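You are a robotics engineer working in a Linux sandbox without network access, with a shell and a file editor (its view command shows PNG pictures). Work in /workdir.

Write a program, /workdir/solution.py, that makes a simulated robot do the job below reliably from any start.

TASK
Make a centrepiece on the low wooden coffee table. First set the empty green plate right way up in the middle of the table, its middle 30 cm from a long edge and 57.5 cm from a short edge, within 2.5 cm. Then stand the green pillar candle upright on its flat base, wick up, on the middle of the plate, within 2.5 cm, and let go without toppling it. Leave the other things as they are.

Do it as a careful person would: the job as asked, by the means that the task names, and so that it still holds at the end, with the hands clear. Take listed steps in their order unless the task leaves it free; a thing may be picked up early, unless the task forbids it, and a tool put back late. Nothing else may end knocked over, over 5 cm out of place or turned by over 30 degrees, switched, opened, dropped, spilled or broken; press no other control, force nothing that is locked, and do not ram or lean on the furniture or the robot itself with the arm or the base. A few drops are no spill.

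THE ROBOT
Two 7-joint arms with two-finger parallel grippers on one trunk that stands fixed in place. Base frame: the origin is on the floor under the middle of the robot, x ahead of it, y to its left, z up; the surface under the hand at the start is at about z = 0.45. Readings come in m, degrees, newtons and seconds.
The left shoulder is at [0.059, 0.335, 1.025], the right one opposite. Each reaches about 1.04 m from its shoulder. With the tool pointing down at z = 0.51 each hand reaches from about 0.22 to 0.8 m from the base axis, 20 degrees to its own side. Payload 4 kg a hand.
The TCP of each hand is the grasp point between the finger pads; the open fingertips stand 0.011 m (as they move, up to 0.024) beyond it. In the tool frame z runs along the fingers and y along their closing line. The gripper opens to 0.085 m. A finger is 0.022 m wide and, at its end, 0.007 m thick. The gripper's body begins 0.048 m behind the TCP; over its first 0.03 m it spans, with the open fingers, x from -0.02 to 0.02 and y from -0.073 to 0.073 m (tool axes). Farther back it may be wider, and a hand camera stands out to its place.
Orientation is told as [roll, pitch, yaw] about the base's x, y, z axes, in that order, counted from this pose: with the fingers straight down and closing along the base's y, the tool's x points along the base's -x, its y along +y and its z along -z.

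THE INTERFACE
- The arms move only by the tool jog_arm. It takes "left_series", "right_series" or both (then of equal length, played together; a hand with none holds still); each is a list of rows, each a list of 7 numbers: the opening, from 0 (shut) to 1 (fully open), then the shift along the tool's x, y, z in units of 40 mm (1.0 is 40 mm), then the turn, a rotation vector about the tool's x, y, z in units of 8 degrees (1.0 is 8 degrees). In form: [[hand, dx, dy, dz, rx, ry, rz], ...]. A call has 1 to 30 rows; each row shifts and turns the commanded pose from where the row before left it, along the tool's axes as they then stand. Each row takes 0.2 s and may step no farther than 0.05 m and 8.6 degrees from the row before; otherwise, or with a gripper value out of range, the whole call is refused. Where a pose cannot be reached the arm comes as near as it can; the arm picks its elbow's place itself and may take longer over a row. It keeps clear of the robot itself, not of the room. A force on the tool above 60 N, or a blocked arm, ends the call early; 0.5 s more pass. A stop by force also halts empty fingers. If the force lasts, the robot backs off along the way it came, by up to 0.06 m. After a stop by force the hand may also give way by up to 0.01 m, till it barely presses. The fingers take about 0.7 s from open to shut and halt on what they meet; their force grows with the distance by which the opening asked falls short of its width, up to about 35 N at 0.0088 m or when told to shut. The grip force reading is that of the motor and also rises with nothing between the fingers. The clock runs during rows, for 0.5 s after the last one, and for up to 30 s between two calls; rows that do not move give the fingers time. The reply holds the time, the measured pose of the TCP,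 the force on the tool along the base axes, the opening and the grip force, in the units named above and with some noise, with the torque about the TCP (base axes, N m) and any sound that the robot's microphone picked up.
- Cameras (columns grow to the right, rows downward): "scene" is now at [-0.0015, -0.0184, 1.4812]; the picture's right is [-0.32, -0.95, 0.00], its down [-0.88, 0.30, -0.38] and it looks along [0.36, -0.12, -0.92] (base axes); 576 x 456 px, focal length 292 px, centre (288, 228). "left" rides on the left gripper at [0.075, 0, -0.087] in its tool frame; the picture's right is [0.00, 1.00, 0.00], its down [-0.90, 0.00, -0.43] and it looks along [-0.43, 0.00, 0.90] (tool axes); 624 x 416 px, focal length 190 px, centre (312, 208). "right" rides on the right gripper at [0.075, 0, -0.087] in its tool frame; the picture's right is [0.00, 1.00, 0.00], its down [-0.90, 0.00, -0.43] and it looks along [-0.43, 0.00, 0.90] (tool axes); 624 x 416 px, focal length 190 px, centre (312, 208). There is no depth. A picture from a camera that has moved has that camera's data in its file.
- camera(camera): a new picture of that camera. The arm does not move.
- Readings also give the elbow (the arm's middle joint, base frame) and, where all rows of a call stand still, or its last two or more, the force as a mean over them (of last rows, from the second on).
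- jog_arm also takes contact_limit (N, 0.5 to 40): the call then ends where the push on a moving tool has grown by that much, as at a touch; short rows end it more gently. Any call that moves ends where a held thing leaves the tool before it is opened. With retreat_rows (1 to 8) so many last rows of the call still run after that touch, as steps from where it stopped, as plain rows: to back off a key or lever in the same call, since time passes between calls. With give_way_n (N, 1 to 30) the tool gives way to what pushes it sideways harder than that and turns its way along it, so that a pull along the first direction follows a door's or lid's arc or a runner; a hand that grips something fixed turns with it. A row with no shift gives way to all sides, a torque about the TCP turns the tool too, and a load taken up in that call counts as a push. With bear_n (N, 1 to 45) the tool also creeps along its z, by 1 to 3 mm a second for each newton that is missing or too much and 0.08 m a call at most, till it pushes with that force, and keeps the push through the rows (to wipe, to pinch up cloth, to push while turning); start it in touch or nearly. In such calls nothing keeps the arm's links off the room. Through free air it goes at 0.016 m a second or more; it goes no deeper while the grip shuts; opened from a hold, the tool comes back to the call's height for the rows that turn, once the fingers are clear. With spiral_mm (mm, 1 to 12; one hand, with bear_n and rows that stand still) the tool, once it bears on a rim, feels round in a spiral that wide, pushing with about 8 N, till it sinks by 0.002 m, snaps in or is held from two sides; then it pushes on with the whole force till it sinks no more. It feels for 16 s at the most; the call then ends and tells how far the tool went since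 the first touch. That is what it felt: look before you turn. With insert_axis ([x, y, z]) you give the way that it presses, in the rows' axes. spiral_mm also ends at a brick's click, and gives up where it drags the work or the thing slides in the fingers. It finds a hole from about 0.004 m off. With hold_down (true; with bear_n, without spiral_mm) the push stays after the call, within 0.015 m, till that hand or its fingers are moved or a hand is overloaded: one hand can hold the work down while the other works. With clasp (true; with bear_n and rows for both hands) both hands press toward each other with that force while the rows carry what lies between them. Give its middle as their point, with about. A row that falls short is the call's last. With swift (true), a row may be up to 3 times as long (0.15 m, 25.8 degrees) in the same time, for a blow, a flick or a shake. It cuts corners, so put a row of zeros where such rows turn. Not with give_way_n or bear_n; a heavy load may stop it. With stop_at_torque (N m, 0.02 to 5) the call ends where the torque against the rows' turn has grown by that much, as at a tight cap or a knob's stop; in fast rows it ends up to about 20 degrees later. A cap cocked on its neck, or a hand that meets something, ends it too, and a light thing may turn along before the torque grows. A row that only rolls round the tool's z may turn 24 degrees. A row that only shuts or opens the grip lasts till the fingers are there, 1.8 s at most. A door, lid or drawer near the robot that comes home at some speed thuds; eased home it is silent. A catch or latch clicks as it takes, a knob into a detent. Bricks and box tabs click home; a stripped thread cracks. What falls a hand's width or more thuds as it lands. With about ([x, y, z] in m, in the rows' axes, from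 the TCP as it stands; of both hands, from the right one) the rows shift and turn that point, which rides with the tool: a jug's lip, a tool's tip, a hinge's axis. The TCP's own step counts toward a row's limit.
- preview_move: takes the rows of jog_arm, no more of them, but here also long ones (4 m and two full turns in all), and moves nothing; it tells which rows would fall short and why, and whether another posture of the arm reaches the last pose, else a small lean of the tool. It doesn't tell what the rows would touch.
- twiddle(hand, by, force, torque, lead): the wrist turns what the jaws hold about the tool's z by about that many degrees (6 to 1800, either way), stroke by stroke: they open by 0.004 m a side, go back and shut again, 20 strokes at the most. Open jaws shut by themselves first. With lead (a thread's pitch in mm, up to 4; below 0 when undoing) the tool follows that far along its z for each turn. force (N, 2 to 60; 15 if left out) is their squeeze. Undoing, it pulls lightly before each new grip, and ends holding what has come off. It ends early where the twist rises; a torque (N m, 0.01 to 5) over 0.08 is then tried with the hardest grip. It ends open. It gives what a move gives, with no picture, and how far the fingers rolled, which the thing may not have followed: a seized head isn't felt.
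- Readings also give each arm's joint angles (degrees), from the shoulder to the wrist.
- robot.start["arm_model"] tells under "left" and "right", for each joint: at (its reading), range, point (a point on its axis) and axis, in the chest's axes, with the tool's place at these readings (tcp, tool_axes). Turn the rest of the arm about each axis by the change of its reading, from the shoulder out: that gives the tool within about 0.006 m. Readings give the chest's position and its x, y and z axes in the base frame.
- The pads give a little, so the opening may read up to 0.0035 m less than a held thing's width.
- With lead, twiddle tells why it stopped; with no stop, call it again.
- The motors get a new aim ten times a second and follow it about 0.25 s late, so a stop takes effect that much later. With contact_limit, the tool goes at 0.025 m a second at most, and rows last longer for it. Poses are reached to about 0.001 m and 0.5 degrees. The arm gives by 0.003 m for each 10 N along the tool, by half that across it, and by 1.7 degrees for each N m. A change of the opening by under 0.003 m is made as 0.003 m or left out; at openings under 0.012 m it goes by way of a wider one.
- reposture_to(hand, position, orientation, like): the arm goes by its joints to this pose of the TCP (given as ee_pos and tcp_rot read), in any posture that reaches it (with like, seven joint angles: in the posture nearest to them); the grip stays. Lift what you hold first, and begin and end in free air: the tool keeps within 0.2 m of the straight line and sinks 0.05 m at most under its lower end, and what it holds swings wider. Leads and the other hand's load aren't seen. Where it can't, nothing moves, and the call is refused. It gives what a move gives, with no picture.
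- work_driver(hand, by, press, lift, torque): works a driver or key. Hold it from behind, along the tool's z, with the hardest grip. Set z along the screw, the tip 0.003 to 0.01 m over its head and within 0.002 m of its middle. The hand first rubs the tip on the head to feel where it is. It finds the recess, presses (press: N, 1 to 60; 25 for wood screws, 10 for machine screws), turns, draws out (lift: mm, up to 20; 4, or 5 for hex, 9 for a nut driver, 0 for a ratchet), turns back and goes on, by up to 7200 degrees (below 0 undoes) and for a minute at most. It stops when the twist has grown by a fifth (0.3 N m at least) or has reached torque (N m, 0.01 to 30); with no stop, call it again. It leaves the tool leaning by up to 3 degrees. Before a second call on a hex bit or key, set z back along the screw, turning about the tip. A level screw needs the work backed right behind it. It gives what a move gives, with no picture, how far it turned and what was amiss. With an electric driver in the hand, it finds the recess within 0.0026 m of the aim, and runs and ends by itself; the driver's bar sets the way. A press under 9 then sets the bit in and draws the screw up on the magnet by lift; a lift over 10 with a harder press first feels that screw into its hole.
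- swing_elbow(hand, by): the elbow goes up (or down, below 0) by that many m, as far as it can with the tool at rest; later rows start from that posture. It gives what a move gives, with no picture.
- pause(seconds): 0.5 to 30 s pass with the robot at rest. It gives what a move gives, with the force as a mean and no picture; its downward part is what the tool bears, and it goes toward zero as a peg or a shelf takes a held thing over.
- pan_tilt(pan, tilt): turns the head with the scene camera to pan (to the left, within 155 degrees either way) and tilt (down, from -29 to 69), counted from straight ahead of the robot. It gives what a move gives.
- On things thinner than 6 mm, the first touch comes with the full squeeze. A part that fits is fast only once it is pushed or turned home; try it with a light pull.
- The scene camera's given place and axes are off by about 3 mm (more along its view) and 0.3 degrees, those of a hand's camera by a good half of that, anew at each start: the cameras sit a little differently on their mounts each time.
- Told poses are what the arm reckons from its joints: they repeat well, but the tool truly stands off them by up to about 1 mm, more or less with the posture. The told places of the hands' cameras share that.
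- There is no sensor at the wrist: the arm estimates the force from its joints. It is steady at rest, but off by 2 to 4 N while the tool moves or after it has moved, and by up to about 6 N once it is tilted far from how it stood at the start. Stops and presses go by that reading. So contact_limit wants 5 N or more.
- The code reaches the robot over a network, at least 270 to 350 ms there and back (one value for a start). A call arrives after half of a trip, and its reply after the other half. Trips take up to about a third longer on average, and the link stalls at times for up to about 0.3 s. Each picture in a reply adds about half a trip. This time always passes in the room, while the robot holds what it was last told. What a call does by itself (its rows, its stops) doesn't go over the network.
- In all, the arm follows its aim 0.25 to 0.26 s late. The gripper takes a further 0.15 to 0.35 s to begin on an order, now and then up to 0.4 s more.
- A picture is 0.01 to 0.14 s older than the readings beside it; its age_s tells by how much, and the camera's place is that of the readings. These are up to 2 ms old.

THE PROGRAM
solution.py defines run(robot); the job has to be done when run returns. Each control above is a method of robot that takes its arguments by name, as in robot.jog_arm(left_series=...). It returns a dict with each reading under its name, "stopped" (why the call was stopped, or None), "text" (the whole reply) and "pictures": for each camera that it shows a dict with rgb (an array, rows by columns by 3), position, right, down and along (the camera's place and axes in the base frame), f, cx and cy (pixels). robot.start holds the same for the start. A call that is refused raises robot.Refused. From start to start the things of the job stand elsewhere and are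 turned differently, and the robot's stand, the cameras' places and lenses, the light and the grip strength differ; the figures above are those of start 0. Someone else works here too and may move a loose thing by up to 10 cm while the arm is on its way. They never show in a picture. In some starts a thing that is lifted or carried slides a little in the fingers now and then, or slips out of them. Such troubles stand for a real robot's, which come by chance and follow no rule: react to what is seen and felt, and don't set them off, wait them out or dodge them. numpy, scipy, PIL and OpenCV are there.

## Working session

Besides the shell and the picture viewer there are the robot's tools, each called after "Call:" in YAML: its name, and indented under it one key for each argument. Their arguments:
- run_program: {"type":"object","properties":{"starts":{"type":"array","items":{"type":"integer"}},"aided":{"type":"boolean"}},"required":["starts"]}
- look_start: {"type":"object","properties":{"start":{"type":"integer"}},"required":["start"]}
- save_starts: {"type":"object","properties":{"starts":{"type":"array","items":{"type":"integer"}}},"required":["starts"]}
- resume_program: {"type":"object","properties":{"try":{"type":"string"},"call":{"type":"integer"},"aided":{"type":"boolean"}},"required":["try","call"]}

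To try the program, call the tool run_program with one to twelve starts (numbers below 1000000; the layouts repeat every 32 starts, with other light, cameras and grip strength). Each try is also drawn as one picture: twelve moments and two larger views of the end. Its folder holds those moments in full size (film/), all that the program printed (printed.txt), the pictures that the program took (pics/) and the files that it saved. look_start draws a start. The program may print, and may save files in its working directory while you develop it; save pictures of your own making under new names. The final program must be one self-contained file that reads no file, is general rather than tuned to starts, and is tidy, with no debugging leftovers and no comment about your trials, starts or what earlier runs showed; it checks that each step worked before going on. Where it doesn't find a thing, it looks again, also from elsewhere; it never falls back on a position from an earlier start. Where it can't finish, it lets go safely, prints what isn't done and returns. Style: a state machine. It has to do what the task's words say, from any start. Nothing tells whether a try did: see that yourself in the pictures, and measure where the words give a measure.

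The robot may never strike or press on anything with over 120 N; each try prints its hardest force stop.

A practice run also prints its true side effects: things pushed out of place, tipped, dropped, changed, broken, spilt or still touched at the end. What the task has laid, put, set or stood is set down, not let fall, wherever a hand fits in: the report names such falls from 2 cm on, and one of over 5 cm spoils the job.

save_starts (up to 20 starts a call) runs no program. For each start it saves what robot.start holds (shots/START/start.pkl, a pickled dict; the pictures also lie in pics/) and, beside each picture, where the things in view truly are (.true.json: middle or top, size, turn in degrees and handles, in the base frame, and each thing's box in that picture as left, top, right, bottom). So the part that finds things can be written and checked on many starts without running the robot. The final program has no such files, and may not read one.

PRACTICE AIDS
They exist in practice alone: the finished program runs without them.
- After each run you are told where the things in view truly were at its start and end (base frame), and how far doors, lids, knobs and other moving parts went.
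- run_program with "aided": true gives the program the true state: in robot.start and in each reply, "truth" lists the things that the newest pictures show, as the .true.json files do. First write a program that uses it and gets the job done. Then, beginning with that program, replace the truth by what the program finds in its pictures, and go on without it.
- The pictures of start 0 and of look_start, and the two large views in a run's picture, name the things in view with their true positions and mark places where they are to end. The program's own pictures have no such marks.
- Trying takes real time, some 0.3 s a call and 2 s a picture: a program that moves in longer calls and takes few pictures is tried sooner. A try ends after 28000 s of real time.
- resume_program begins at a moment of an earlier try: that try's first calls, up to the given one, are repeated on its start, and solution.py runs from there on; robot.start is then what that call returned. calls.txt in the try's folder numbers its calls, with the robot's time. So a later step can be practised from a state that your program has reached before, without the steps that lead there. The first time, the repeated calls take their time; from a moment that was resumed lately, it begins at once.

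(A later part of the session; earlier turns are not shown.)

```bash
cd /workdir && cat parts/p4_things.py parts/p5_space.py
```

```text
# ---------------------------------------------------------------- the plate and the candle

EDGE_SHRINK = 0.33  # pixels by which a dark thing on bright wood looks too small


class GreenRays:
    """Rays from all views through the green patches on the table (+1) and through what lies around them (-1)."""

    def __init__(self, views, table):
        ground = table.point(*np.meshgrid(*(np.arange(-half - 0.12, half + 0.12, 0.01) for half in TABLE_HALF))) + 0.02 * UP
        eyes, rays, labels, votes, voters = [], [], [], 0, 0
        for view in views:
            pixels = view.project(ground)
            seen, green = view.sees(pixels), view.read(view.green, pixels) > 0.04
            glare = ~green & (view.read(view.rgb, pixels).min(axis=-1) > 150)
            used = ndimage.binary_dilation(green & seen, iterations=4) & seen & ~glare
            rays.append(unit(ground[used] - view.eye))
            eyes.append(np.broadcast_to(view.eye, rays[-1].shape))
            labels.append(np.where(green[used], 1, -1))
            votes, voters = votes + (green & seen), voters + (seen & ~glare)
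        self.eyes, self.rays, self.labels = (np.float32(np.concatenate(each)) for each in (eyes, rays, labels))
        self.seeds = ground[(votes >= 2) & (votes >= 0.6 * voters) & (table.beyond_edge(ground) < 0.03)]
        self.random = np.random.default_rng(0)

    def search(self, kind, other=None, start=None):
        """The place of a thing that best explains the green which the other one leaves, by evolution."""
        free = np.ones(len(self.rays), bool) if other is None else ~other.met_by(self.eyes, self.rays)[0][0]
        eyes, rays, labels = self.eyes[free], self.rays[free], self.labels[free]
        centres = self.random.choice(self.seeds, 400)
        axes = np.where(self.random.random((400, 1)) < 0.3, UP, heading(self.random.uniform(0, 360, 400)))
        if kind is Plate:
            axes = unit(UP + 0.4 * axes)
        if start is not None:
            centres[0], axes[0] = start.centre, start.axis
        for spread in 0.02 * 0.78 ** np.arange(9):
            lowest = TABLE_Z + kind(centres, axes).depth()
            centres[:, 2] = np.clip(centres[:, 2], lowest - 0.012, lowest + PLATE_HEIGHT)
            best = np.argsort(-(kind(centres, axes).met_by(eyes, rays)[0] @ labels))[:15]
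            found = kind(centres[best[0]], axes[best[0]])
            noise = self.random.normal(0, spread, (2, 150, 3)) * (np.arange(150) >= 15)[:, None]
            centres, axes = centres[np.tile(best, 10)] + 0.6 * noise[0], unit(axes[np.tile(best, 10)] + 10 * noise[1])
        return found


def outline(thing, view, count=60):
    """Points around a thing's outline in a view, and the outward directions there in the picture."""
    points = np.vstack([thing.ring(*ring, 48) for ring in (thing.BASE, thing.TOP)])
    corners = points[cv2.convexHull(np.float32(view.project(points)), returnPoints=False)[:, 0]]
    corners = np.vstack([corners, corners[:1]])
    lengths = np.concatenate([[0], np.cumsum(norm(np.diff(corners, axis=0)))])
    at = (np.arange(count) + 0.5) * lengths[-1] / count
    points = np.column_stack([np.interp(at, lengths, coordinate) for coordinate in corners.T])
    sides = unit(np.diff(view.project(corners), axis=0))[np.searchsorted(lengths, at) - 1]
    return points, sides[:, ::-1] * [1, -1]


def outline_misses(thing, other, view, reach):
    """How far (pixels) the edges in a view lie outside a thing's outline, and how a move would change that."""
    points, outward = outline(thing, view)
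    pixels, offsets = view.project(points), points - view.eye
    scale = view.focal / np.maximum(offsets @ view.axes[:, 2], 0.02)
    steps = np.linspace(-1, 1, 25)
    widths = np.clip(reach * scale, 2.5, 30)
    lines = pixels[:, None] + (widths[:, None] * steps)[..., None] * outward[:, None]
    inner, outer = (view.read(view.rgb, lines + side * outward[:, None]) for side in (-0.8, 0.8))
    change = (inner - outer) / (inner + outer + 20).mean(axis=-1, keepdims=True)
    strength, seen = change[..., 1] - change[..., 0], view.sees(lines[:, 8:17]).all(axis=1)
    if other is not None:
        met, distance = other.met_by(view.eye[None], unit(offsets))
        strength[met[0]] = 0.6 * np.abs(change[met[0], :, 1])
        seen &= ~met[0] | (distance[0] > norm(offsets))
    miss, peak = peak_offsets(strength * np.exp(-steps ** 2) * view.sees(lines), steps)
    sideways = dot(outward, pixels - view.centre)[:, None] / view.focal
    push = scale[:, None] * (outward @ view.axes[:, :2].T - sideways * view.axes[:, 2])
    slopes = np.hstack([push, np.cross(points - thing.centre, push)])
    return slopes[seen], (miss * widths + EDGE_SHRINK)[seen], np.clip(peak / 0.12, 0, 1)[seen], scale[seen]


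def fit_outline(thing, other, views, resting=False):
    """Moves a thing onto its edges in the views; also gives the share of its outline that they bear out."""
    stiffness = [1e3, 1e3, 1e12, 1e12, 1e12, 10] if resting else [1e3] * 3 + [10] * 3
    for reach in (0.014, 0.014, 0.009, 0.009, 0.005, 0.005):
        found = [outline_misses(thing, other, view, reach) for view in views]
        slopes, misses, weights, scales = map(np.concatenate, zip(*found))
        step = robust_step(slopes, misses, weights, np.maximum(1.0, reach / 3 * scales), stiffness)
        thing = replace(thing, centre=thing.centre + step[:3], axis=Rotation.from_rotvec(step[3:]).apply(thing.axis))
    return thing, np.sum(weights * (np.abs(misses) < 1 + 0.002 * scales)) / max(len(misses), 20)


def at_rest(thing, other):
    """The nearest place in which a thing lies or stands squarely on the table or in the plate."""
    lying = abs(thing.axis[2]) < 0.7
    square = replace(thing, axis=unit(thing.axis * ([1, 1, 0] if lying else UP)))
    in_plate = isinstance(other, Plate) and other.tilt < 5 and norm((thing.centre - other.centre)[:2]) < 0.03
    floor = TABLE_Z + (PLATE_FLOOR if in_plate and not lying else 0)
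    return replace(square, centre=np.append(thing.centre[:2], floor + square.depth()))


def locate(thing, other, views):
    """Fits a thing that is not held, as resting squarely if the views allow that; None if it is not there."""
    free, share = fit_outline(thing, other, views)
    rest = at_rest(free, other)
    if abs(rest.centre[2] - free.centre[2]) < 0.01 and dot(rest.axis, free.axis) > 0.98:
        rest, rest_share = fit_outline(rest, other, views, resting=True)
        if rest_share > max(share - 0.08, 0.5):
            return rest
    return free if share > 0.5 else None


def ring_contrast(plate, radius, height, candle, views):
    """How clearly a ring about the plate's axis shows as an edge in the views."""
    circles = np.array([plate.ring(radius + out, height, 48) for out in np.linspace(-0.002, 0.002, 3)])
    total = 0.0
    for view in views:
        pixels = view.project(circles)
        seen = view.sees(pixels).all(axis=0) & ~candle.met_by(view.eye[None], unit(circles[1] - view.eye))[0][0]
        steps = np.abs(np.diff(np.log(view.read(view.rgb, pixels)[..., 1] + 10), axis=0))
        total += np.minimum(steps, 0.1)[:, seen].sum() / max(seen.sum(), 30)
    return total


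def right_way(plate, candle, views):
    """The plate with its true side up: by its rim's height if it lies flat, else by its well or its foot showing."""
    plate = plate if plate.axis[2] > 0 else plate.flipped()
    if plate.tilt < 6:
        upright = plate.centre[2] + plate.TOP[1] > TABLE_Z + PLATE_HEIGHT / 2
    else:
        upright = ring_contrast(plate, 0.065, 0.003, candle, views) > ring_contrast(plate, 0.058, 0.026, candle, views)
    return plate if upright else plate.flipped()


def find_things(views, table):
    """The plate and the candle, each None if it is not found. Which end has the wick is left open."""
    green = GreenRays(views, table)
    if len(green.seeds) == 0:
        return None, None
    plate = green.search(Plate)
    candle = green.search(Candle, plate)
    plate = green.search(Plate, candle, plate)
    candle = green.search(Candle, plate, candle)
    plate = locate(right_way(fit_outline(plate, candle, views)[0], candle, views), candle, views)
    return plate, locate(candle if candle.axis[2] > 0 else candle.flipped(), plate, views)


def wick_contrast(candle, plate, views):
    """By what share a thin line off the middle of the candle's top is darker than its surroundings."""
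    top = candle.centre + CANDLE_HEIGHT / 2 * candle.axis
    line = top + np.linspace(0.2, 0.9, 5)[:, None] * WICK_LENGTH * candle.axis
    nearby = np.dstack(np.meshgrid(*[np.linspace(-0.004, 0.004, 9)] * 2)).reshape(-1, 1, 2)
    contrasts, weights = [0.0], [1e-6]
    for view in views:
        pixels, ray = view.project(line), unit(top - view.eye)
        scale = view.focal / max((top - view.eye) @ view.axes[:, 2], 0.02)
        met, distance = plate.met_by(view.eye[None], ray[None])
        if view.sees(pixels).all() and ray @ candle.axis < 0.05 and not (met & (distance < norm(top - view.eye))).any():
            size = 2 * int(0.004 * scale + 1.5) + 1
            dark = cv2.morphologyEx(np.log(view.rgb[..., 1] + 5), cv2.MORPH_BLACKHAT, np.ones((size, size)))
            along = view.read(dark, pixels + scale * nearby).mean(axis=1)
            contrasts.append(along.max() - np.median(along))
            weights.append(scale ** 2)
    return np.average(contrasts, weights=weights)


# ---------------------------------------------------------------- what else is in the way

CELL = 0.01
GRID_HALF = TABLE_HALF + 0.15


def grid_over(table, height):
    """The points of a grid over the table, indexed along it, across it and upward."""
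    along, across = (np.arange(-half, half + CELL / 2, CELL) for half in GRID_HALF)
    ground = table.point(*np.meshgrid(along, across, indexing="ij"))
    return ground[:, :, None] + np.arange(0, height, CELL)[:, None] * UP


def find_clutter(views, table, things):
    """The height of the other things over each cell of the table: where most views show a sharp edge."""
    points = grid_over(table, 0.4)
    evidence = np.zeros(points.shape[:-1], np.float32)
    for view in views:
        shade = cv2.GaussianBlur(np.log(view.rgb + 25), (0, 0), 1.0)
        slope = np.hypot(cv2.Sobel(shade, -1, 1, 0), cv2.Sobel(shade, -1, 0, 1)).max(axis=-1) / 8
        edges = cv2.morphologyEx(np.float32(slope > 0.06), cv2.MORPH_CLOSE, np.ones((7, 7)))
        rays = view.rays(np.dstack(np.meshgrid(*map(np.arange, edges.shape[::-1]))))
        known = np.float32(np.max([np.multiply(*thing.met_by(view.eye[None], rays.reshape(-1, 3))) for thing in things], axis=0))
        known = known.reshape(edges.shape)
        on_top = table.beyond_edge(view.on_level(rays, TABLE_Z)) < -0.015
        worth = np.where(on_top, 1, np.clip(1 - 1.5 * cv2.blur(edges, (41, 41)), 0, 1))
        votes = np.where(edges > 0, worth, -1.5) * view.clear * (cv2.dilate(known, np.ones((7, 7))) == 0)
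        pixels = view.project(points)
        before_green = norm(points - view.eye) < view.read(known * (view.green > 0.04), pixels)
        evidence += view.read(np.float32(votes), pixels) - 3 * before_green
    filled = (evidence > 2.5) & (table.beyond_edge(points) < -0.02)
    filled[filled] = np.min([thing.distance(points[filled]) for thing in things], axis=0) > 0.02
    parts, _ = ndimage.label(filled, np.ones((3, 3, 3)))
    real = np.intersect1d(parts[..., :3], np.flatnonzero(np.bincount(parts[..., 1:].ravel()) >= 25))
    heights = np.max((filled & np.isin(parts, real)) * (points[..., 2] - TABLE_Z + CELL / 2), axis=2)
    shadow = (heights < 0.06) & (np.min([thing.distance(points[:, :, 2]) for thing in things], axis=0) < 0.035)
    return ndimage.grey_closing(np.where(shadow, 0, heights), 5)


class Space:
    """Distances from the clutter, given by its heights, and from some things."""

    def __init__(self, table, heights, *things):
        self.table = table
        points = grid_over(table, 0.55)
        solid = points[..., 2] - TABLE_Z < heights[..., None] - 1e-6
        self.field = (ndimage.distance_transform_edt(~solid) - 0.5) * CELL if solid.any() else np.ones(solid.shape)
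        for thing in things:
            near = norm(points - thing.centre) < 0.32
            self.field[near] = np.minimum(self.field[near], thing.distance(points[near]))

    def distance(self, points):
        cells = ((points - self.table.middle) @ self.table.axes + [*GRID_HALF, 0]) / CELL
        return ndimage.map_coordinates(self.field, np.moveaxis(cells, -1, 0), order=1, mode="nearest")

    def room(self, centres, radii):
        """The least gap between a group of balls and what is on the table."""
        return (self.distance(centres) - radii).min(axis=-1)

    def arm_room(self, centres, radii):
        """The least gap to that, to the trunk, and to the height of furniture away from the table."""
        furniture = np.maximum(0.3 - self.table.beyond_edge(centres), centres[..., 2] - 0.66)
        return (np.min([self.distance(centres), trunk_distance(centres), furniture], axis=0) - radii).min(axis=-1)

    def lift(self, centres, radii, margin):
        """How far each group of balls has to be raised to keep a margin from the table and what is on it."""
        lift = np.maximum(0, 0.012 - over_table(centres, radii))
        tight = np.ones(lift.shape, bool)
        for _ in range(25):
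            tight[tight] = self.room(centres[tight] + lift[tight][:, None, None] * UP, radii) < margin[tight]
            lift += CELL * tight
        return lift


def over_table(centres, radii):
    return (centres[..., 2] - radii).min(axis=-1) - TABLE_Z
```

```bash
cd /workdir && cat parts/p6_plan.py collect.py lab.py t_plan.py t_things.py build.sh
```

```text
# ---------------------------------------------------------------- ways to take a thing and to set it down

@dataclass(frozen=True)
class Grip:
    """A way to take a thing from where it rests; played backward, it sets the thing down there."""
    style: tuple       # grips of one style hold the thing alike
    gap: float         # the opening with which the hand comes
    hover: np.ndarray  # from here the hand looks at the thing
    near: np.ndarray
    grasp: np.ndarray  # here the fingers shut
    lifted: np.ndarray
    held: Thing        # the lifted thing, in the tool's axes
    strain: float = 0.0

    @property
    def high(self):
        return shifted(self.hover, max(0.06, TABLE_Z + 0.27 - self.hover[2, 3]) * UP)

    @cached_property
    def way(self):
        """Poses from high above to the lifted thing."""
        stops = (self.high, self.hover, self.near, self.grasp, self.lifted)
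        return np.concatenate([stops[:1]] + [poses_between(a, b, count)
                                             for (a, b), count in zip(itertools.pairwise(stops), (3, 3, 2, 2))])

    def moved(self, motion):
        return replace(self, **{stop: motion @ getattr(self, stop) for stop in ("hover", "near", "grasp", "lifted")})


def candle_grips(candle):
    """Across the upper part, the hand leaning toward the wick, with its camera on that side."""
    lying = abs(candle.axis[2]) < 0.7
    for lean, spin in itertools.product((0, 10, 20, 30, 40), (-20, 0, 20) if lying else range(0, 360, 15)):
        side = axes_about(candle.axis, UP if lying else heading(0)) @ heading(spin)
        back = np.cos(np.radians(lean)) * side + np.sin(np.radians(lean)) * candle.axis
        grasp = make_pose(candle.centre + 0.02 * candle.axis + 0.008 * back, axes_about(-back, candle.axis))
        yield Grip((lean,), FULL_GAP, shifted(grasp, 0.08 * back + 0.04 * UP), shifted(grasp, 0.05 * back), grasp,
                   shifted(grasp, 0.02 * UP), candle.moved(np.linalg.inv(grasp)), lying * abs(spin) / 40 + (40 - lean) / 60)


def plate_grips(plate):
    """By the rim. Where that is close to the table the hand comes more steeply than it then holds the plate."""
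    rim_slope, flat = 15.5, abs(plate.axis[2]) > 0.995
    approaches = [(14.5, 0.0117, 0.026)] if flat else [(0, 0, 0.034), (10, 0, 0.034), (20, 0, 0.034), (14.5, 0.01, 0.026)]
    for spin, camera_side, (steeper, above, gap) in itertools.product(range(0, 360, 15), (1, -1), approaches):
        out = axes_about(plate.axis, heading(0) if abs(plate.axis[0]) < 0.8 else UP) @ heading(spin)
        rim = plate.centre + 0.092 * out + 0.0088 * plate.axis
        holding, grasp = (
            make_pose(rim + rise * UP, axes_about(-np.cos(angle) * out - np.sin(angle) * plate.axis,
                                                  camera_side * np.cross(plate.axis, out)))
            for angle, rise in ((np.radians(rim_slope), 0), (np.radians(rim_slope + steeper * np.sign(plate.axis[2])), above)))
        yield Grip((camera_side,), gap, shifted(grasp, 0.08 * out + 0.06 * UP), shifted(grasp, 0.035 * out), grasp,
                   shifted(holding, (0.038 if flat else 0.015) * UP), plate.moved(np.linalg.inv(holding)), steeper / 20)


def shortfall(value, wanted, least):
    """The cost of having less than is wanted; without end below the least."""
    return np.where(value < least, np.inf, 3 * np.clip(1 - value / wanted, 0, None) ** 2)


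@dataclass(frozen=True)
class Hold:
    """A hand with the thing lifted, and what getting there costs."""
    hand: str
    grip: Grip
    first_joints: np.ndarray
    joints: np.ndarray
    cost: float


@dataclass(frozen=True)
class Plan:
    hold: Hold
    carry: np.ndarray
    put: Grip
    target: Thing
    cost: float


class Planner:
    """Chooses hand, posture, grip and path for moving one thing, with room to spare and low over the table."""
    CARRY_STEPS = 16
    POSTURES = np.radians([[pan, 45, swivel, 90, roll, bend, spin] for pan, swivel in ((-25, -30), (0, 0), (25, 30))
                           for roll, bend in ((-90, 60), (0, 60), (90, 60), (-60, -60), (60, -60))
                           for spin in (-120, 0, 120)])

    def __init__(self, rig, homes, space, thing):
        self.rig, self.homes, self.space, self.thing = rig, homes, space, thing
        self.random = np.random.default_rng()

    def free_grips(self, thing):
        """The grips that leave the hand room, each with its cost."""
        found = []
        for grip in thing.grips():
            centres, radii = hand_balls(grip.gap)
            centres = placed(grip.way[:-2], centres)
            cost = grip.strain + shortfall(self.space.room(centres, radii).min(), 0.04, 0.004)
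            wrist = placed(grip.way, np.array([[0, 0, -Arm.TOOL_TO_WRIST]]))
            if cost < np.inf and over_table(centres, radii).min() > -0.001 and trunk_distance(wrist).min() > 0.07:
                found.append((grip, cost))
        return found

    def posture_cost(self, hand, joints, swinging=False):
        """The cost of passing through postures (paths, steps, joints): joints near their ends, links near anything."""
        arm, idle = self.rig.arms[hand], self.rig.balls(OTHER[hand])
        freedom = np.minimum(arm.freedom(joints), 90 if swinging else np.degrees(np.abs(joints[..., 5])))
        cost = shortfall(freedom.min(axis=-1), 30, 7)
        open_paths = cost < np.inf
        centres, radii = arm.balls(joints[open_paths], FULL_GAP)
        big, idle_big = radii > (0.015 if swinging else 0.04), idle[1] > 0.015
        centres, radii = centres[..., big, :], radii[big]
        links = slice(None) if swinging else slice(len(Arm.LINK_RADII))
        room = np.minimum(self.space.arm_room(centres[..., links, :], radii[links]),
                          over_table(centres[..., links, :], radii[links]) - 0.08 * swinging)
        apart = cdist(centres.reshape(-1, 3), idle[0][idle_big]) - idle[1][idle_big]
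        apart = (np.minimum(apart.min(axis=1).reshape(centres.shape[:-1]), trunk_distance(centres)) - radii).min(axis=-1)
        cost[open_paths] += shortfall(np.minimum(room, apart).min(axis=-1), 0.08, 0.02)
        return cost

    def follow(self, hand, joints, paths):
        """The postures along tool paths (paths, steps, 4, 4), and their cost."""
        trail, worst = [], 0
        for goals in np.swapaxes(paths, 0, 1):
            joints, miss = self.rig.arms[hand].solve(joints, goals, 3)
            trail.append(joints)
            worst = np.maximum(worst, miss)
        trail = np.stack(trail, axis=1)
        travel = np.abs(np.diff(trail, axis=1)).max(axis=-1).sum(axis=-1)
        return trail, np.where(worst < 0.003, self.posture_cost(hand, trail) + 0.1 * travel, np.inf)

    def swing_cost(self, hand, start, end):
        line = np.linspace(start, end, 10, axis=1)
        return self.posture_cost(hand, line, swinging=True) / 2 + 0.15 * np.abs(end - start).max(axis=-1)

    def holds(self):
        """The ways in which a hand can lift the thing."""
        grips, found = self.free_grips(self.thing), []
        for hand in HANDS if grips else ():
            arm = self.rig.arms[hand]
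            which = np.repeat(np.arange(len(grips)), len(self.POSTURES))
            ways = np.array([grip.way for grip, _ in grips])[which]
            joints, miss = arm.solve(np.tile(self.POSTURES, (len(grips), 1)), ways[:, 0], 14)
            joints = (joints + np.pi) % (2 * np.pi) - np.pi
            _, distinct = np.unique(np.column_stack([which, (joints / 0.7).round()]), axis=0, return_index=True)
            keep = distinct[(miss[distinct] < 0.002) & (arm.freedom(joints[distinct]) > 7)]
            trail, cost = self.follow(hand, joints[keep], ways[keep])
            cost += self.swing_cost(hand, self.rig.joints(hand), joints[keep])
            found += [Hold(hand, grips[each][0], path[0], path[-1], grips[each][1] + extra)
                      for each, path, extra in zip(which[keep], trail, cost) if extra < np.inf]
        return found

    def carry(self, hold, put):
        """One of the many paths from a lifted pose to another, before it is raised over what is in the way."""
        start, end, centre = hold.grip.lifted, put.lifted, hold.grip.held.centre
        rotation = Rotation.from_matrix(end[:3, :3] @ start[:3, :3].T).as_rotvec()
        if norm(rotation) > 2.2 and self.random.random() < 0.4:
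            rotation -= 2 * np.pi * unit(rotation)
        share = np.linspace(0, 1, self.CARRY_STEPS + 1)[:, None]
        lead = self.random.choice([-1, 0, 0, 1]) * share * (1 - share)
        axes = Rotation.from_rotvec((share - lead) * rotation).as_matrix() @ start[:3, :3]
        first, last = placed(start, centre)[0], placed(end, centre)[0]
        detour = self.random.choice([0, 0, 0.06, 0.12]) * heading(self.random.uniform(0, 360))
        middle = first + (share + lead) * (last - first) + np.sin(np.pi * share) * detour
        return make_pose(middle - axes @ centre, axes)

    def raised(self, paths, held):
        """The paths lifted just over what is in the way, and the cost of the heights and of nearing the table's edge."""
        centres, radii = hand_balls(self.thing.HELD_GAP)
        load = np.array([each.surface() for each in held])
        radii = np.concatenate([radii, np.zeros(load.shape[1])])
        balls = np.concatenate([placed(paths, centres), placed(paths, load[:, None])], axis=2)
        margin = np.clip(self.space.room(balls[:, [0, -1]], radii).min(axis=1, keepdims=True) - 0.004, 0.004, 0.025)
        lift = self.space.lift(balls, radii, np.broadcast_to(margin, paths.shape[:2]))
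        lift = ndimage.maximum_filter1d(lift, 3, axis=1)
        steps = np.arange(lift.shape[1])
        lift = (lift[:, None] - 0.02 * np.abs(steps - steps[:, None])).max(axis=-1)
        load = balls[:, :, len(centres):]
        fall = over_table(load, 0) + lift
        brink = -self.space.table.beyond_edge(load.mean(axis=2)).max(axis=1)
        length = norm(np.diff(load.mean(axis=2), axis=1)).sum(axis=1)
        return shifted(paths, lift[..., None] * UP), 12 * (fall.max(axis=1) + fall.mean(axis=1)) + shortfall(brink, 0.15, -1) + length

    def plans(self, holds, targets, draws=900):
        """Plans for setting the thing down at one of the targets, the best first."""
        puts = [(grip, target, cost) for target in targets for grip, cost in self.free_grips(target)]
        pairs = [(hold, put, target, hold.cost + cost) for hold in holds for put, target, cost in puts
                 if put.style == hold.grip.style]
        if not pairs:
            return []
        costs = np.array([pair[3] for pair in pairs])
        odds = np.exp((costs.min() - costs) / 1.5)
        pairs = [pairs[each] for each in self.random.choice(len(pairs), draws, p=odds / odds.sum())]
        found = []
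        for hand in HANDS:
            own = [pair for pair in pairs if pair[0].hand == hand]
            if not own:
                continue
            carries, cost = self.raised(np.array([self.carry(hold, put) for hold, put, *_ in own]),
                                        [hold.grip.held for hold, *_ in own])
            paths = np.concatenate([carries, [put.way[::-1] for _, put, *_ in own]], axis=1)
            trail, arm_cost = self.follow(hand, np.array([hold.joints for hold, *_ in own]), paths)
            cost += arm_cost + self.swing_cost(hand, trail[:, -1], self.homes[hand])
            found += [Plan(hold, carry, put, target, first + rest)
                      for (hold, put, target, first), carry, rest in zip(own, carries, cost) if rest < np.inf]
        return sorted(found, key=lambda plan: plan.cost)


import pickle
_init=View.__init__
def _keep(s,p,c,r): _init(s,p,c,r); s.raw=(p,c,r)
View.__init__=_keep
def outlook(hand, spot, table):
    side = 1 if hand == "left" else -1
    eye = np.array([spot[0], side * spot[1], 0.98])
    across = table.axes[:, 1] * np.sign(dot(table.axes[:, 1], [1, -0.2 * side, 0]))
    abreast = table.point(0.6 * dot(eye - table.middle, table.axes[:, 0]), 0)
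    aim = unit(abreast + 0.36 * across - eye) + unit(abreast - 0.18 * across - eye)
    axes = axes_about(unit(aim), across)
    return make_pose(eye - axes @ CAMERA_IN_TOOL, axes)
def run(robot):
    rig=Rig(robot); first=[rig.view(c,p) for c,p in robot.start['pictures'].items()]
    out={'start':[v.raw for v in first],'survey':[]}
    truth={t['name']:t for t in robot.start['truth']}
    table=guess_table(first)
    rig.face(table.middle)
    home,inner,far,front,wide=(.52,.46),(.50,.10),(.68,.06),(.68,.34),(.40,.52)
    def snap(c):
        r=robot.camera(camera=c); out['survey'].append(rig.view(c,r['pictures'][c]).raw)
        for t in r['truth']: truth[t['name']]=t
    for h in HANDS:
        q,e=rig.arms[h].solve(np.radians([[0,30,0,90,0,55,0]]),outlook(h,home,table),20); rig.swing(h,q[0])
    for spots in ((inner,wide),(far,front),(front,far),(wide,inner),(home,home)):
        rig.move_both({h:outlook(h,s,table) for h,s in zip(HANDS,spots)})
        for h in HANDS: snap(h)
        if 'out of reach' in rig.readings['text'] or 'body' in rig.readings['text']: print(spots,rig.readings['text'][:150])
    snap('scene'); out['truth']=truth; out['model']=robot.start['arm_model']; out['readings']={k:v for k,v in rig.readings.items() if k!='pictures'}
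    pickle.dump(out,open('survey.pkl','wb'))
import pickle,glob,json,os,time,subprocess,numpy as np,cv2
src=''.join(open(f).read() for f in sorted(glob.glob('/workdir/parts/p*.py')))
open('/workdir/sol.py','w').write(src)
from sol import *
import sol
def truth_things(t):
    out={}
    for key,cls in (('side plate',Plate),('pillar candle',Candle)):
        if key in t:
            a=t[key]; out[cls.NAME]=(np.array(a['centre']),a['yaw'],a['tilt'])
    return out
def truth_table(t):
    a=t['coffee table top']; return Table(np.array(a['top']),a['yaw']+90)
def surveys():
    for f in sorted(glob.glob('/workdir/runs/016*/survey.pkl')):
        d=pickle.load(open(f,'rb')); yield f.split('/')[-2],d
class Fake:
    class Refused(Exception): pass
    def __init__(s,st): s.start=st
def shots():
    for s in sorted(int(x) for x in os.listdir('/workdir/shots')):
        d=pickle.load(open(f'/workdir/shots/{s}/start.pkl','rb')); th={}
        for f in glob.glob(f'/workdir/shots/{s}/pics/*.true.json'):
            for t in json.load(open(f))['things']:
                if 'size' in t or t['name'] not in th: th[t['name']]=t
        rig=Rig(Fake(d))
        yield s,[rig.view(c,p) for c,p in d['pictures'].items()],th,rig
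from lab import *
import sys
def desc(p):
    def az(P): z=P[:3,2]; return f"az{np.degrees(np.arctan2(z[1],z[0])):.0f}/el{-np.degrees(np.arcsin(z[2])):.0f}"
    low=np.array([p.hold.grip.held.moved(P).surface()[:,2].min()-TABLE_Z for P in p.carry])
    return f"{p.hold.hand} {p.hold.grip.style} pick {az(p.hold.grip.grasp)} put {az(p.put.grasp)} cost {p.hold.cost:.1f}/{p.cost:.1f} fall {low.max():.3f} q0 {np.degrees(p.hold.first_joints).round().astype(int).tolist()}"
if __name__=='__main__':
  for n,d in surveys():
    if not n.startswith('016'): continue
    vs=[View(*r) for r in d['survey']+d['start']]; T=find_table(vs); p,c=find_things(vs,T); H=find_clutter(vs,T,[p,c])
    if dot(c.axis,heading(d['truth']['pillar candle']['yaw']-90))<0: c=c.flipped()
    rig=Rig(Fake(dict(d['readings'],arm_model=d['model']))); homes={h:rig.joints(h) for h in HANDS}
    goal=Plate(T.middle+PLATE_HEIGHT/2*UP,UP); top=Candle(T.middle+(PLATE_FLOOR+.06)*UP,UP)
    print(n)
    for th,other,tg in ((p,c,goal),(c,goal,top)):
        t0=time.time(); clear=th is p and (c.distance(goal.surface()).min()<.01 or c.centre[2]>.49)
        P=Planner(rig,homes,Space(T,H,*([] if clear else [other])),th); t1=time.time(); hs=P.holds(); t2=time.time(); ps=P.plans(hs,[tg]); t3=time.time()
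        print('   ',th.NAME,f"{t1-t0:.1f} {t2-t1:.1f} {t3-t2:.1f}s holds {len(hs)} plans {len(ps)}",desc(ps[0]) if ps else None)
from lab import *
def err(th,t):
    if th is None: return 'None'
    c,yaw,tilt=t
    s=f"{np.round((th.centre-c)*1000,1)} tilt {th.tilt:.1f}/{tilt}"
    if th.NAME=='candle': s+=f" yaw {(np.degrees(np.arctan2(th.axis[1],th.axis[0]))-yaw+180)%180-90:.1f}"
    return s
def drawmap(T,H,things,name,can=None):
    im=cv2.applyColorMap(np.clip(H/.32*255,0,255).astype(np.uint8).T,cv2.COLORMAP_TURBO); im=cv2.resize(im,None,fx=3,fy=3,interpolation=0)
    def px(q): return tuple(int(x) for x in ((((q-T.middle)@T.axes)[:2]+GRID_HALF)/CELL+.5)*3)
    for th in things:
        for q in th.surface(0.01): cv2.circle(im,px(q),0,(0,255,0))
    if can is not None: cv2.circle(im,px(np.array(can)),11,(255,255,255))
    cv2.putText(im,name,(5,15),0,.5,(255,255,255)); return im
if __name__=='__main__':
  ims=[]
  for n,d in surveys():
    vs=[View(*r) for r in d['survey']+d['start']]; G=truth_table(d['truth']); tt=truth_things(d['truth']); T=find_table(vs)
    t0=time.time(); p,c=find_things(vs,T); t1=time.time()
    H=find_clutter(vs,T,[p,c])
    print(n,((T.middle-G.middle)*1000).round(1)[:2],round(t1-t0,1),round(time.time()-t1,1),'P',err(p,tt['plate']),'C',err(c,tt['candle']))
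    ims.append(drawmap(T,H,(p,c),n,d['truth'].get('food can',{}).get('centre')))
  cv2.imwrite('v/t.png',np.vstack([np.hstack(ims[i:i+4]) for i in range(0,12,4)]))
#!/bin/sh
cd /workdir; cat parts/p*.py > ${1:-solution.py}
```

```bash
cd /workdir && python3 t_things.py; python3 t_plan.py
```

```text
016_start0 [-1.9  0.8] 1.3 1.8 P [-2.  -0.9 -0. ] tilt 0.0/0 C [-1.7  1.9  0. ] tilt 90.0/90 yaw 0.7
016_start1 [1.  5.5] 0.7 1.7 P [-0.6  4.7 -0. ] tilt 0.0/0 C [-0.5  3.5  0.8] tilt 82.3/99 yaw 1.9
016_start11 [ 3.1 -2.2] 1.0 1.7 P [ 0.3 -1.  -0. ] tilt 0.0/0 C [ 0.9 -2.1  0. ] tilt 90.0/90 yaw 0.0
016_start14 [-4.6  1.3] 1.1 1.8 P [-3.6 -0.3 -0. ] tilt 0.0/0 C [-2.3  2.1 -0. ] tilt 90.0/90 yaw 0.1
016_start15 [-2.3  1.8] 1.1 1.8 P [-0.4  2.3 -0. ] tilt 0.0/0 C [-1.6  3.1  0. ] tilt 90.0/90 yaw -0.4
016_start20 [0.7 0.6] 1.2 1.9 P [ 1.1 -0.3 -0. ] tilt 0.0/0 C [ 1.2  0.8 -0. ] tilt 90.0/90 yaw 0.6
016_start21 [-1.7  0.9] 0.9 1.7 P [-2.2  3.2 -0. ] tilt 0.0/0 C [-1.1  0.6 -0. ] tilt 90.0/90 yaw 0.1
016_start24 [-1.9  1.5] 0.8 1.6 P [-1.8 -1.2 -0. ] tilt 0.0/0 C [-1.   1.7 -0. ] tilt 90.0/90 yaw 0.3
016_start3 [-0.1  1.6] 0.9 1.8 P [ 1.3 -0.  -0. ] tilt 0.0/0 C [ 0.4  1.1 -0. ] tilt 90.0/90 yaw 0.2
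016_start6 [-3.   1.2] 0.9 2.0 P [-2.   1.1  2.7] tilt 158.3/158 C [-2.3  1.6  1. ] tilt 90.0/90 yaw -0.3
016_start7 [-1.  1.] 1.4 1.8 P [-0.8  0.8 -0. ] tilt 0.0/0 C [-0.8  1.7  0. ] tilt 90.0/90 yaw 0.1
016_start9 [ 0. -1.] 0.9 1.7 P [ 1.1 -2.  -0. ] tilt 0.0/0 C [ 0.5 -1.5  0. ] tilt 90.0/90 yaw -0.3
016_start0
    plate 0.1 0.2 1.6s holds 117 plans 241 right (-1,) pick az75/el30 put az90/el30 cost 1.6/4.5 fall 0.038 q0 [-23, 69, -16, 118, -94, 45, -81]
    candle 0.1 0.2 1.1s holds 234 plans 82 right (20,) pick az45/el70 put az75/el20 cost 2.4/4.3 fall 0.036 q0 [31, 51, 35, 123, 80, -38, 130]
016_start1
    plate 0.1 0.3 1.3s holds 158 plans 180 right (1,) pick az60/el30 put az75/el30 cost 1.4/3.9 fall 0.038 q0 [-30, 68, 15, 109, -83, 74, 88]
    candle 0.1 0.2 1.1s holds 267 plans 89 right (40,) pick az46/el42 put az-75/el40 cost 1.1/2.9 fall 0.037 q0 [15, 67, 40, 125, -121, 81, -18]
016_start11
    plate 0.1 0.3 1.2s holds 115 plans 51 right (1,) pick az45/el30 put az60/el30 cost 2.2/5.5 fall 0.038 q0 [-7, 67, 7, 118, -126, 68, 90]
    candle 0.1 0.1 1.0s holds 112 plans 11 left (20,) pick az-138/el62 put az-60/el20 cost 2.1/4.7 fall 0.046 q0 [22, 77, 34, 41, -54, 90, 10]
016_start14
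    plate 0.1 0.3 1.3s holds 166 plans 30 right (-1,) pick az60/el30 put az75/el30 cost 1.9/5.8 fall 0.038 q0 [9, 71, -17, 97, 45, -39, 92]
    candle 0.1 0.2 0.9s holds 251 plans 80 right (40,) pick az44/el50 put az90/el40 cost 1.0/2.5 fall 0.030 q0 [31, 63, 35, 102, 63, -49, 129]
016_start15
    plate 0.0 0.2 1.1s holds 141 plans 65 right (-1,) pick az90/el30 put az60/el30 cost 1.5/4.3 fall 0.038 q0 [9, 69, 20, 104, 91, -79, 81]
    candle 0.1 0.2 1.0s holds 146 plans 77 right (40,) pick az89/el50 put az75/el40 cost 1.5/3.7 fall 0.083 q0 [12, 72, 14, 57, -63, 63, -63]
016_start20
    plate 0.1 0.2 1.3s holds 145 plans 238 right (-1,) pick az90/el30 put az75/el30 cost 1.4/3.9 fall 0.038 q0 [-14, 67, 9, 111, -72, 69, -89]
    candle 0.1 0.2 1.1s holds 234 plans 77 right (40,) pick az67/el46 put az-90/el40 cost 3.1/5.0 fall 0.037 q0 [-6, 58, 19, 120, -94, 59, -36]
016_start21
    plate 0.1 0.3 1.2s holds 144 plans 70 right (1,) pick az45/el30 put az45/el30 cost 1.7/4.8 fall 0.038 q0 [-17, 68, -5, 121, -125, 61, 101]
    candle 0.1 0.1 0.1s holds 24 plans 0 None
016_start24
    plate 0.1 0.4 1.4s holds 166 plans 64 right (-1,) pick az45/el30 put az90/el30 cost 1.9/6.8 fall 0.068 q0 [17, 70, -18, 100, 14, -45, 106]
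    candle 0.1 0.2 1.0s holds 231 plans 73 right (30,) pick az44/el60 put az75/el30 cost 0.8/2.6 fall 0.034 q0 [27, 61, 21, 83, 103, -30, 91]
016_start3
    plate 0.1 0.2 1.2s holds 121 plans 201 right (-1,) pick az105/el30 put az75/el30 cost 1.4/3.9 fall 0.038 q0 [-10, 68, 10, 101, -60, 73, -96]
    candle 0.1 0.2 1.1s holds 219 plans 75 right (30,) pick az44/el60 put az75/el30 cost 1.6/3.2 fall 0.036 q0 [34, 56, 36, 118, 67, -45, 133]
016_start6
    plate 0.1 0.2 0.0s holds 0 plans 0 None
    candle 0.1 0.2 1.1s holds 224 plans 54 right (40,) pick az74/el46 put az75/el40 cost 1.0/2.7 fall 0.043 q0 [18, 70, 30, 76, 89, -65, 100]
016_start7
    plate 0.1 0.2 1.1s holds 140 plans 83 right (1,) pick az90/el30 put az45/el30 cost 1.6/4.7 fall 0.038 q0 [14, 71, 22, 93, -93, 80, 70]
    candle 0.1 0.1 1.0s holds 99 plans 82 right (40,) pick az67/el46 put az-45/el40 cost 1.3/3.1 fall 0.036 q0 [12, 70, -4, 67, -68, 34, -41]
016_start9
    plate 0.1 0.3 1.0s holds 149 plans 163 left (-1,) pick az-60/el30 put az-90/el30 cost 1.5/4.0 fall 0.038 q0 [-15, 67, -5, 116, -110, 57, 96]
    candle 0.1 0.2 1.1s holds 81 plans 33 right (40,) pick az67/el50 put az90/el40 cost 0.6/4.1 fall 0.153 q0 [24, 74, 39, 66, 87, -63, 112]
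```

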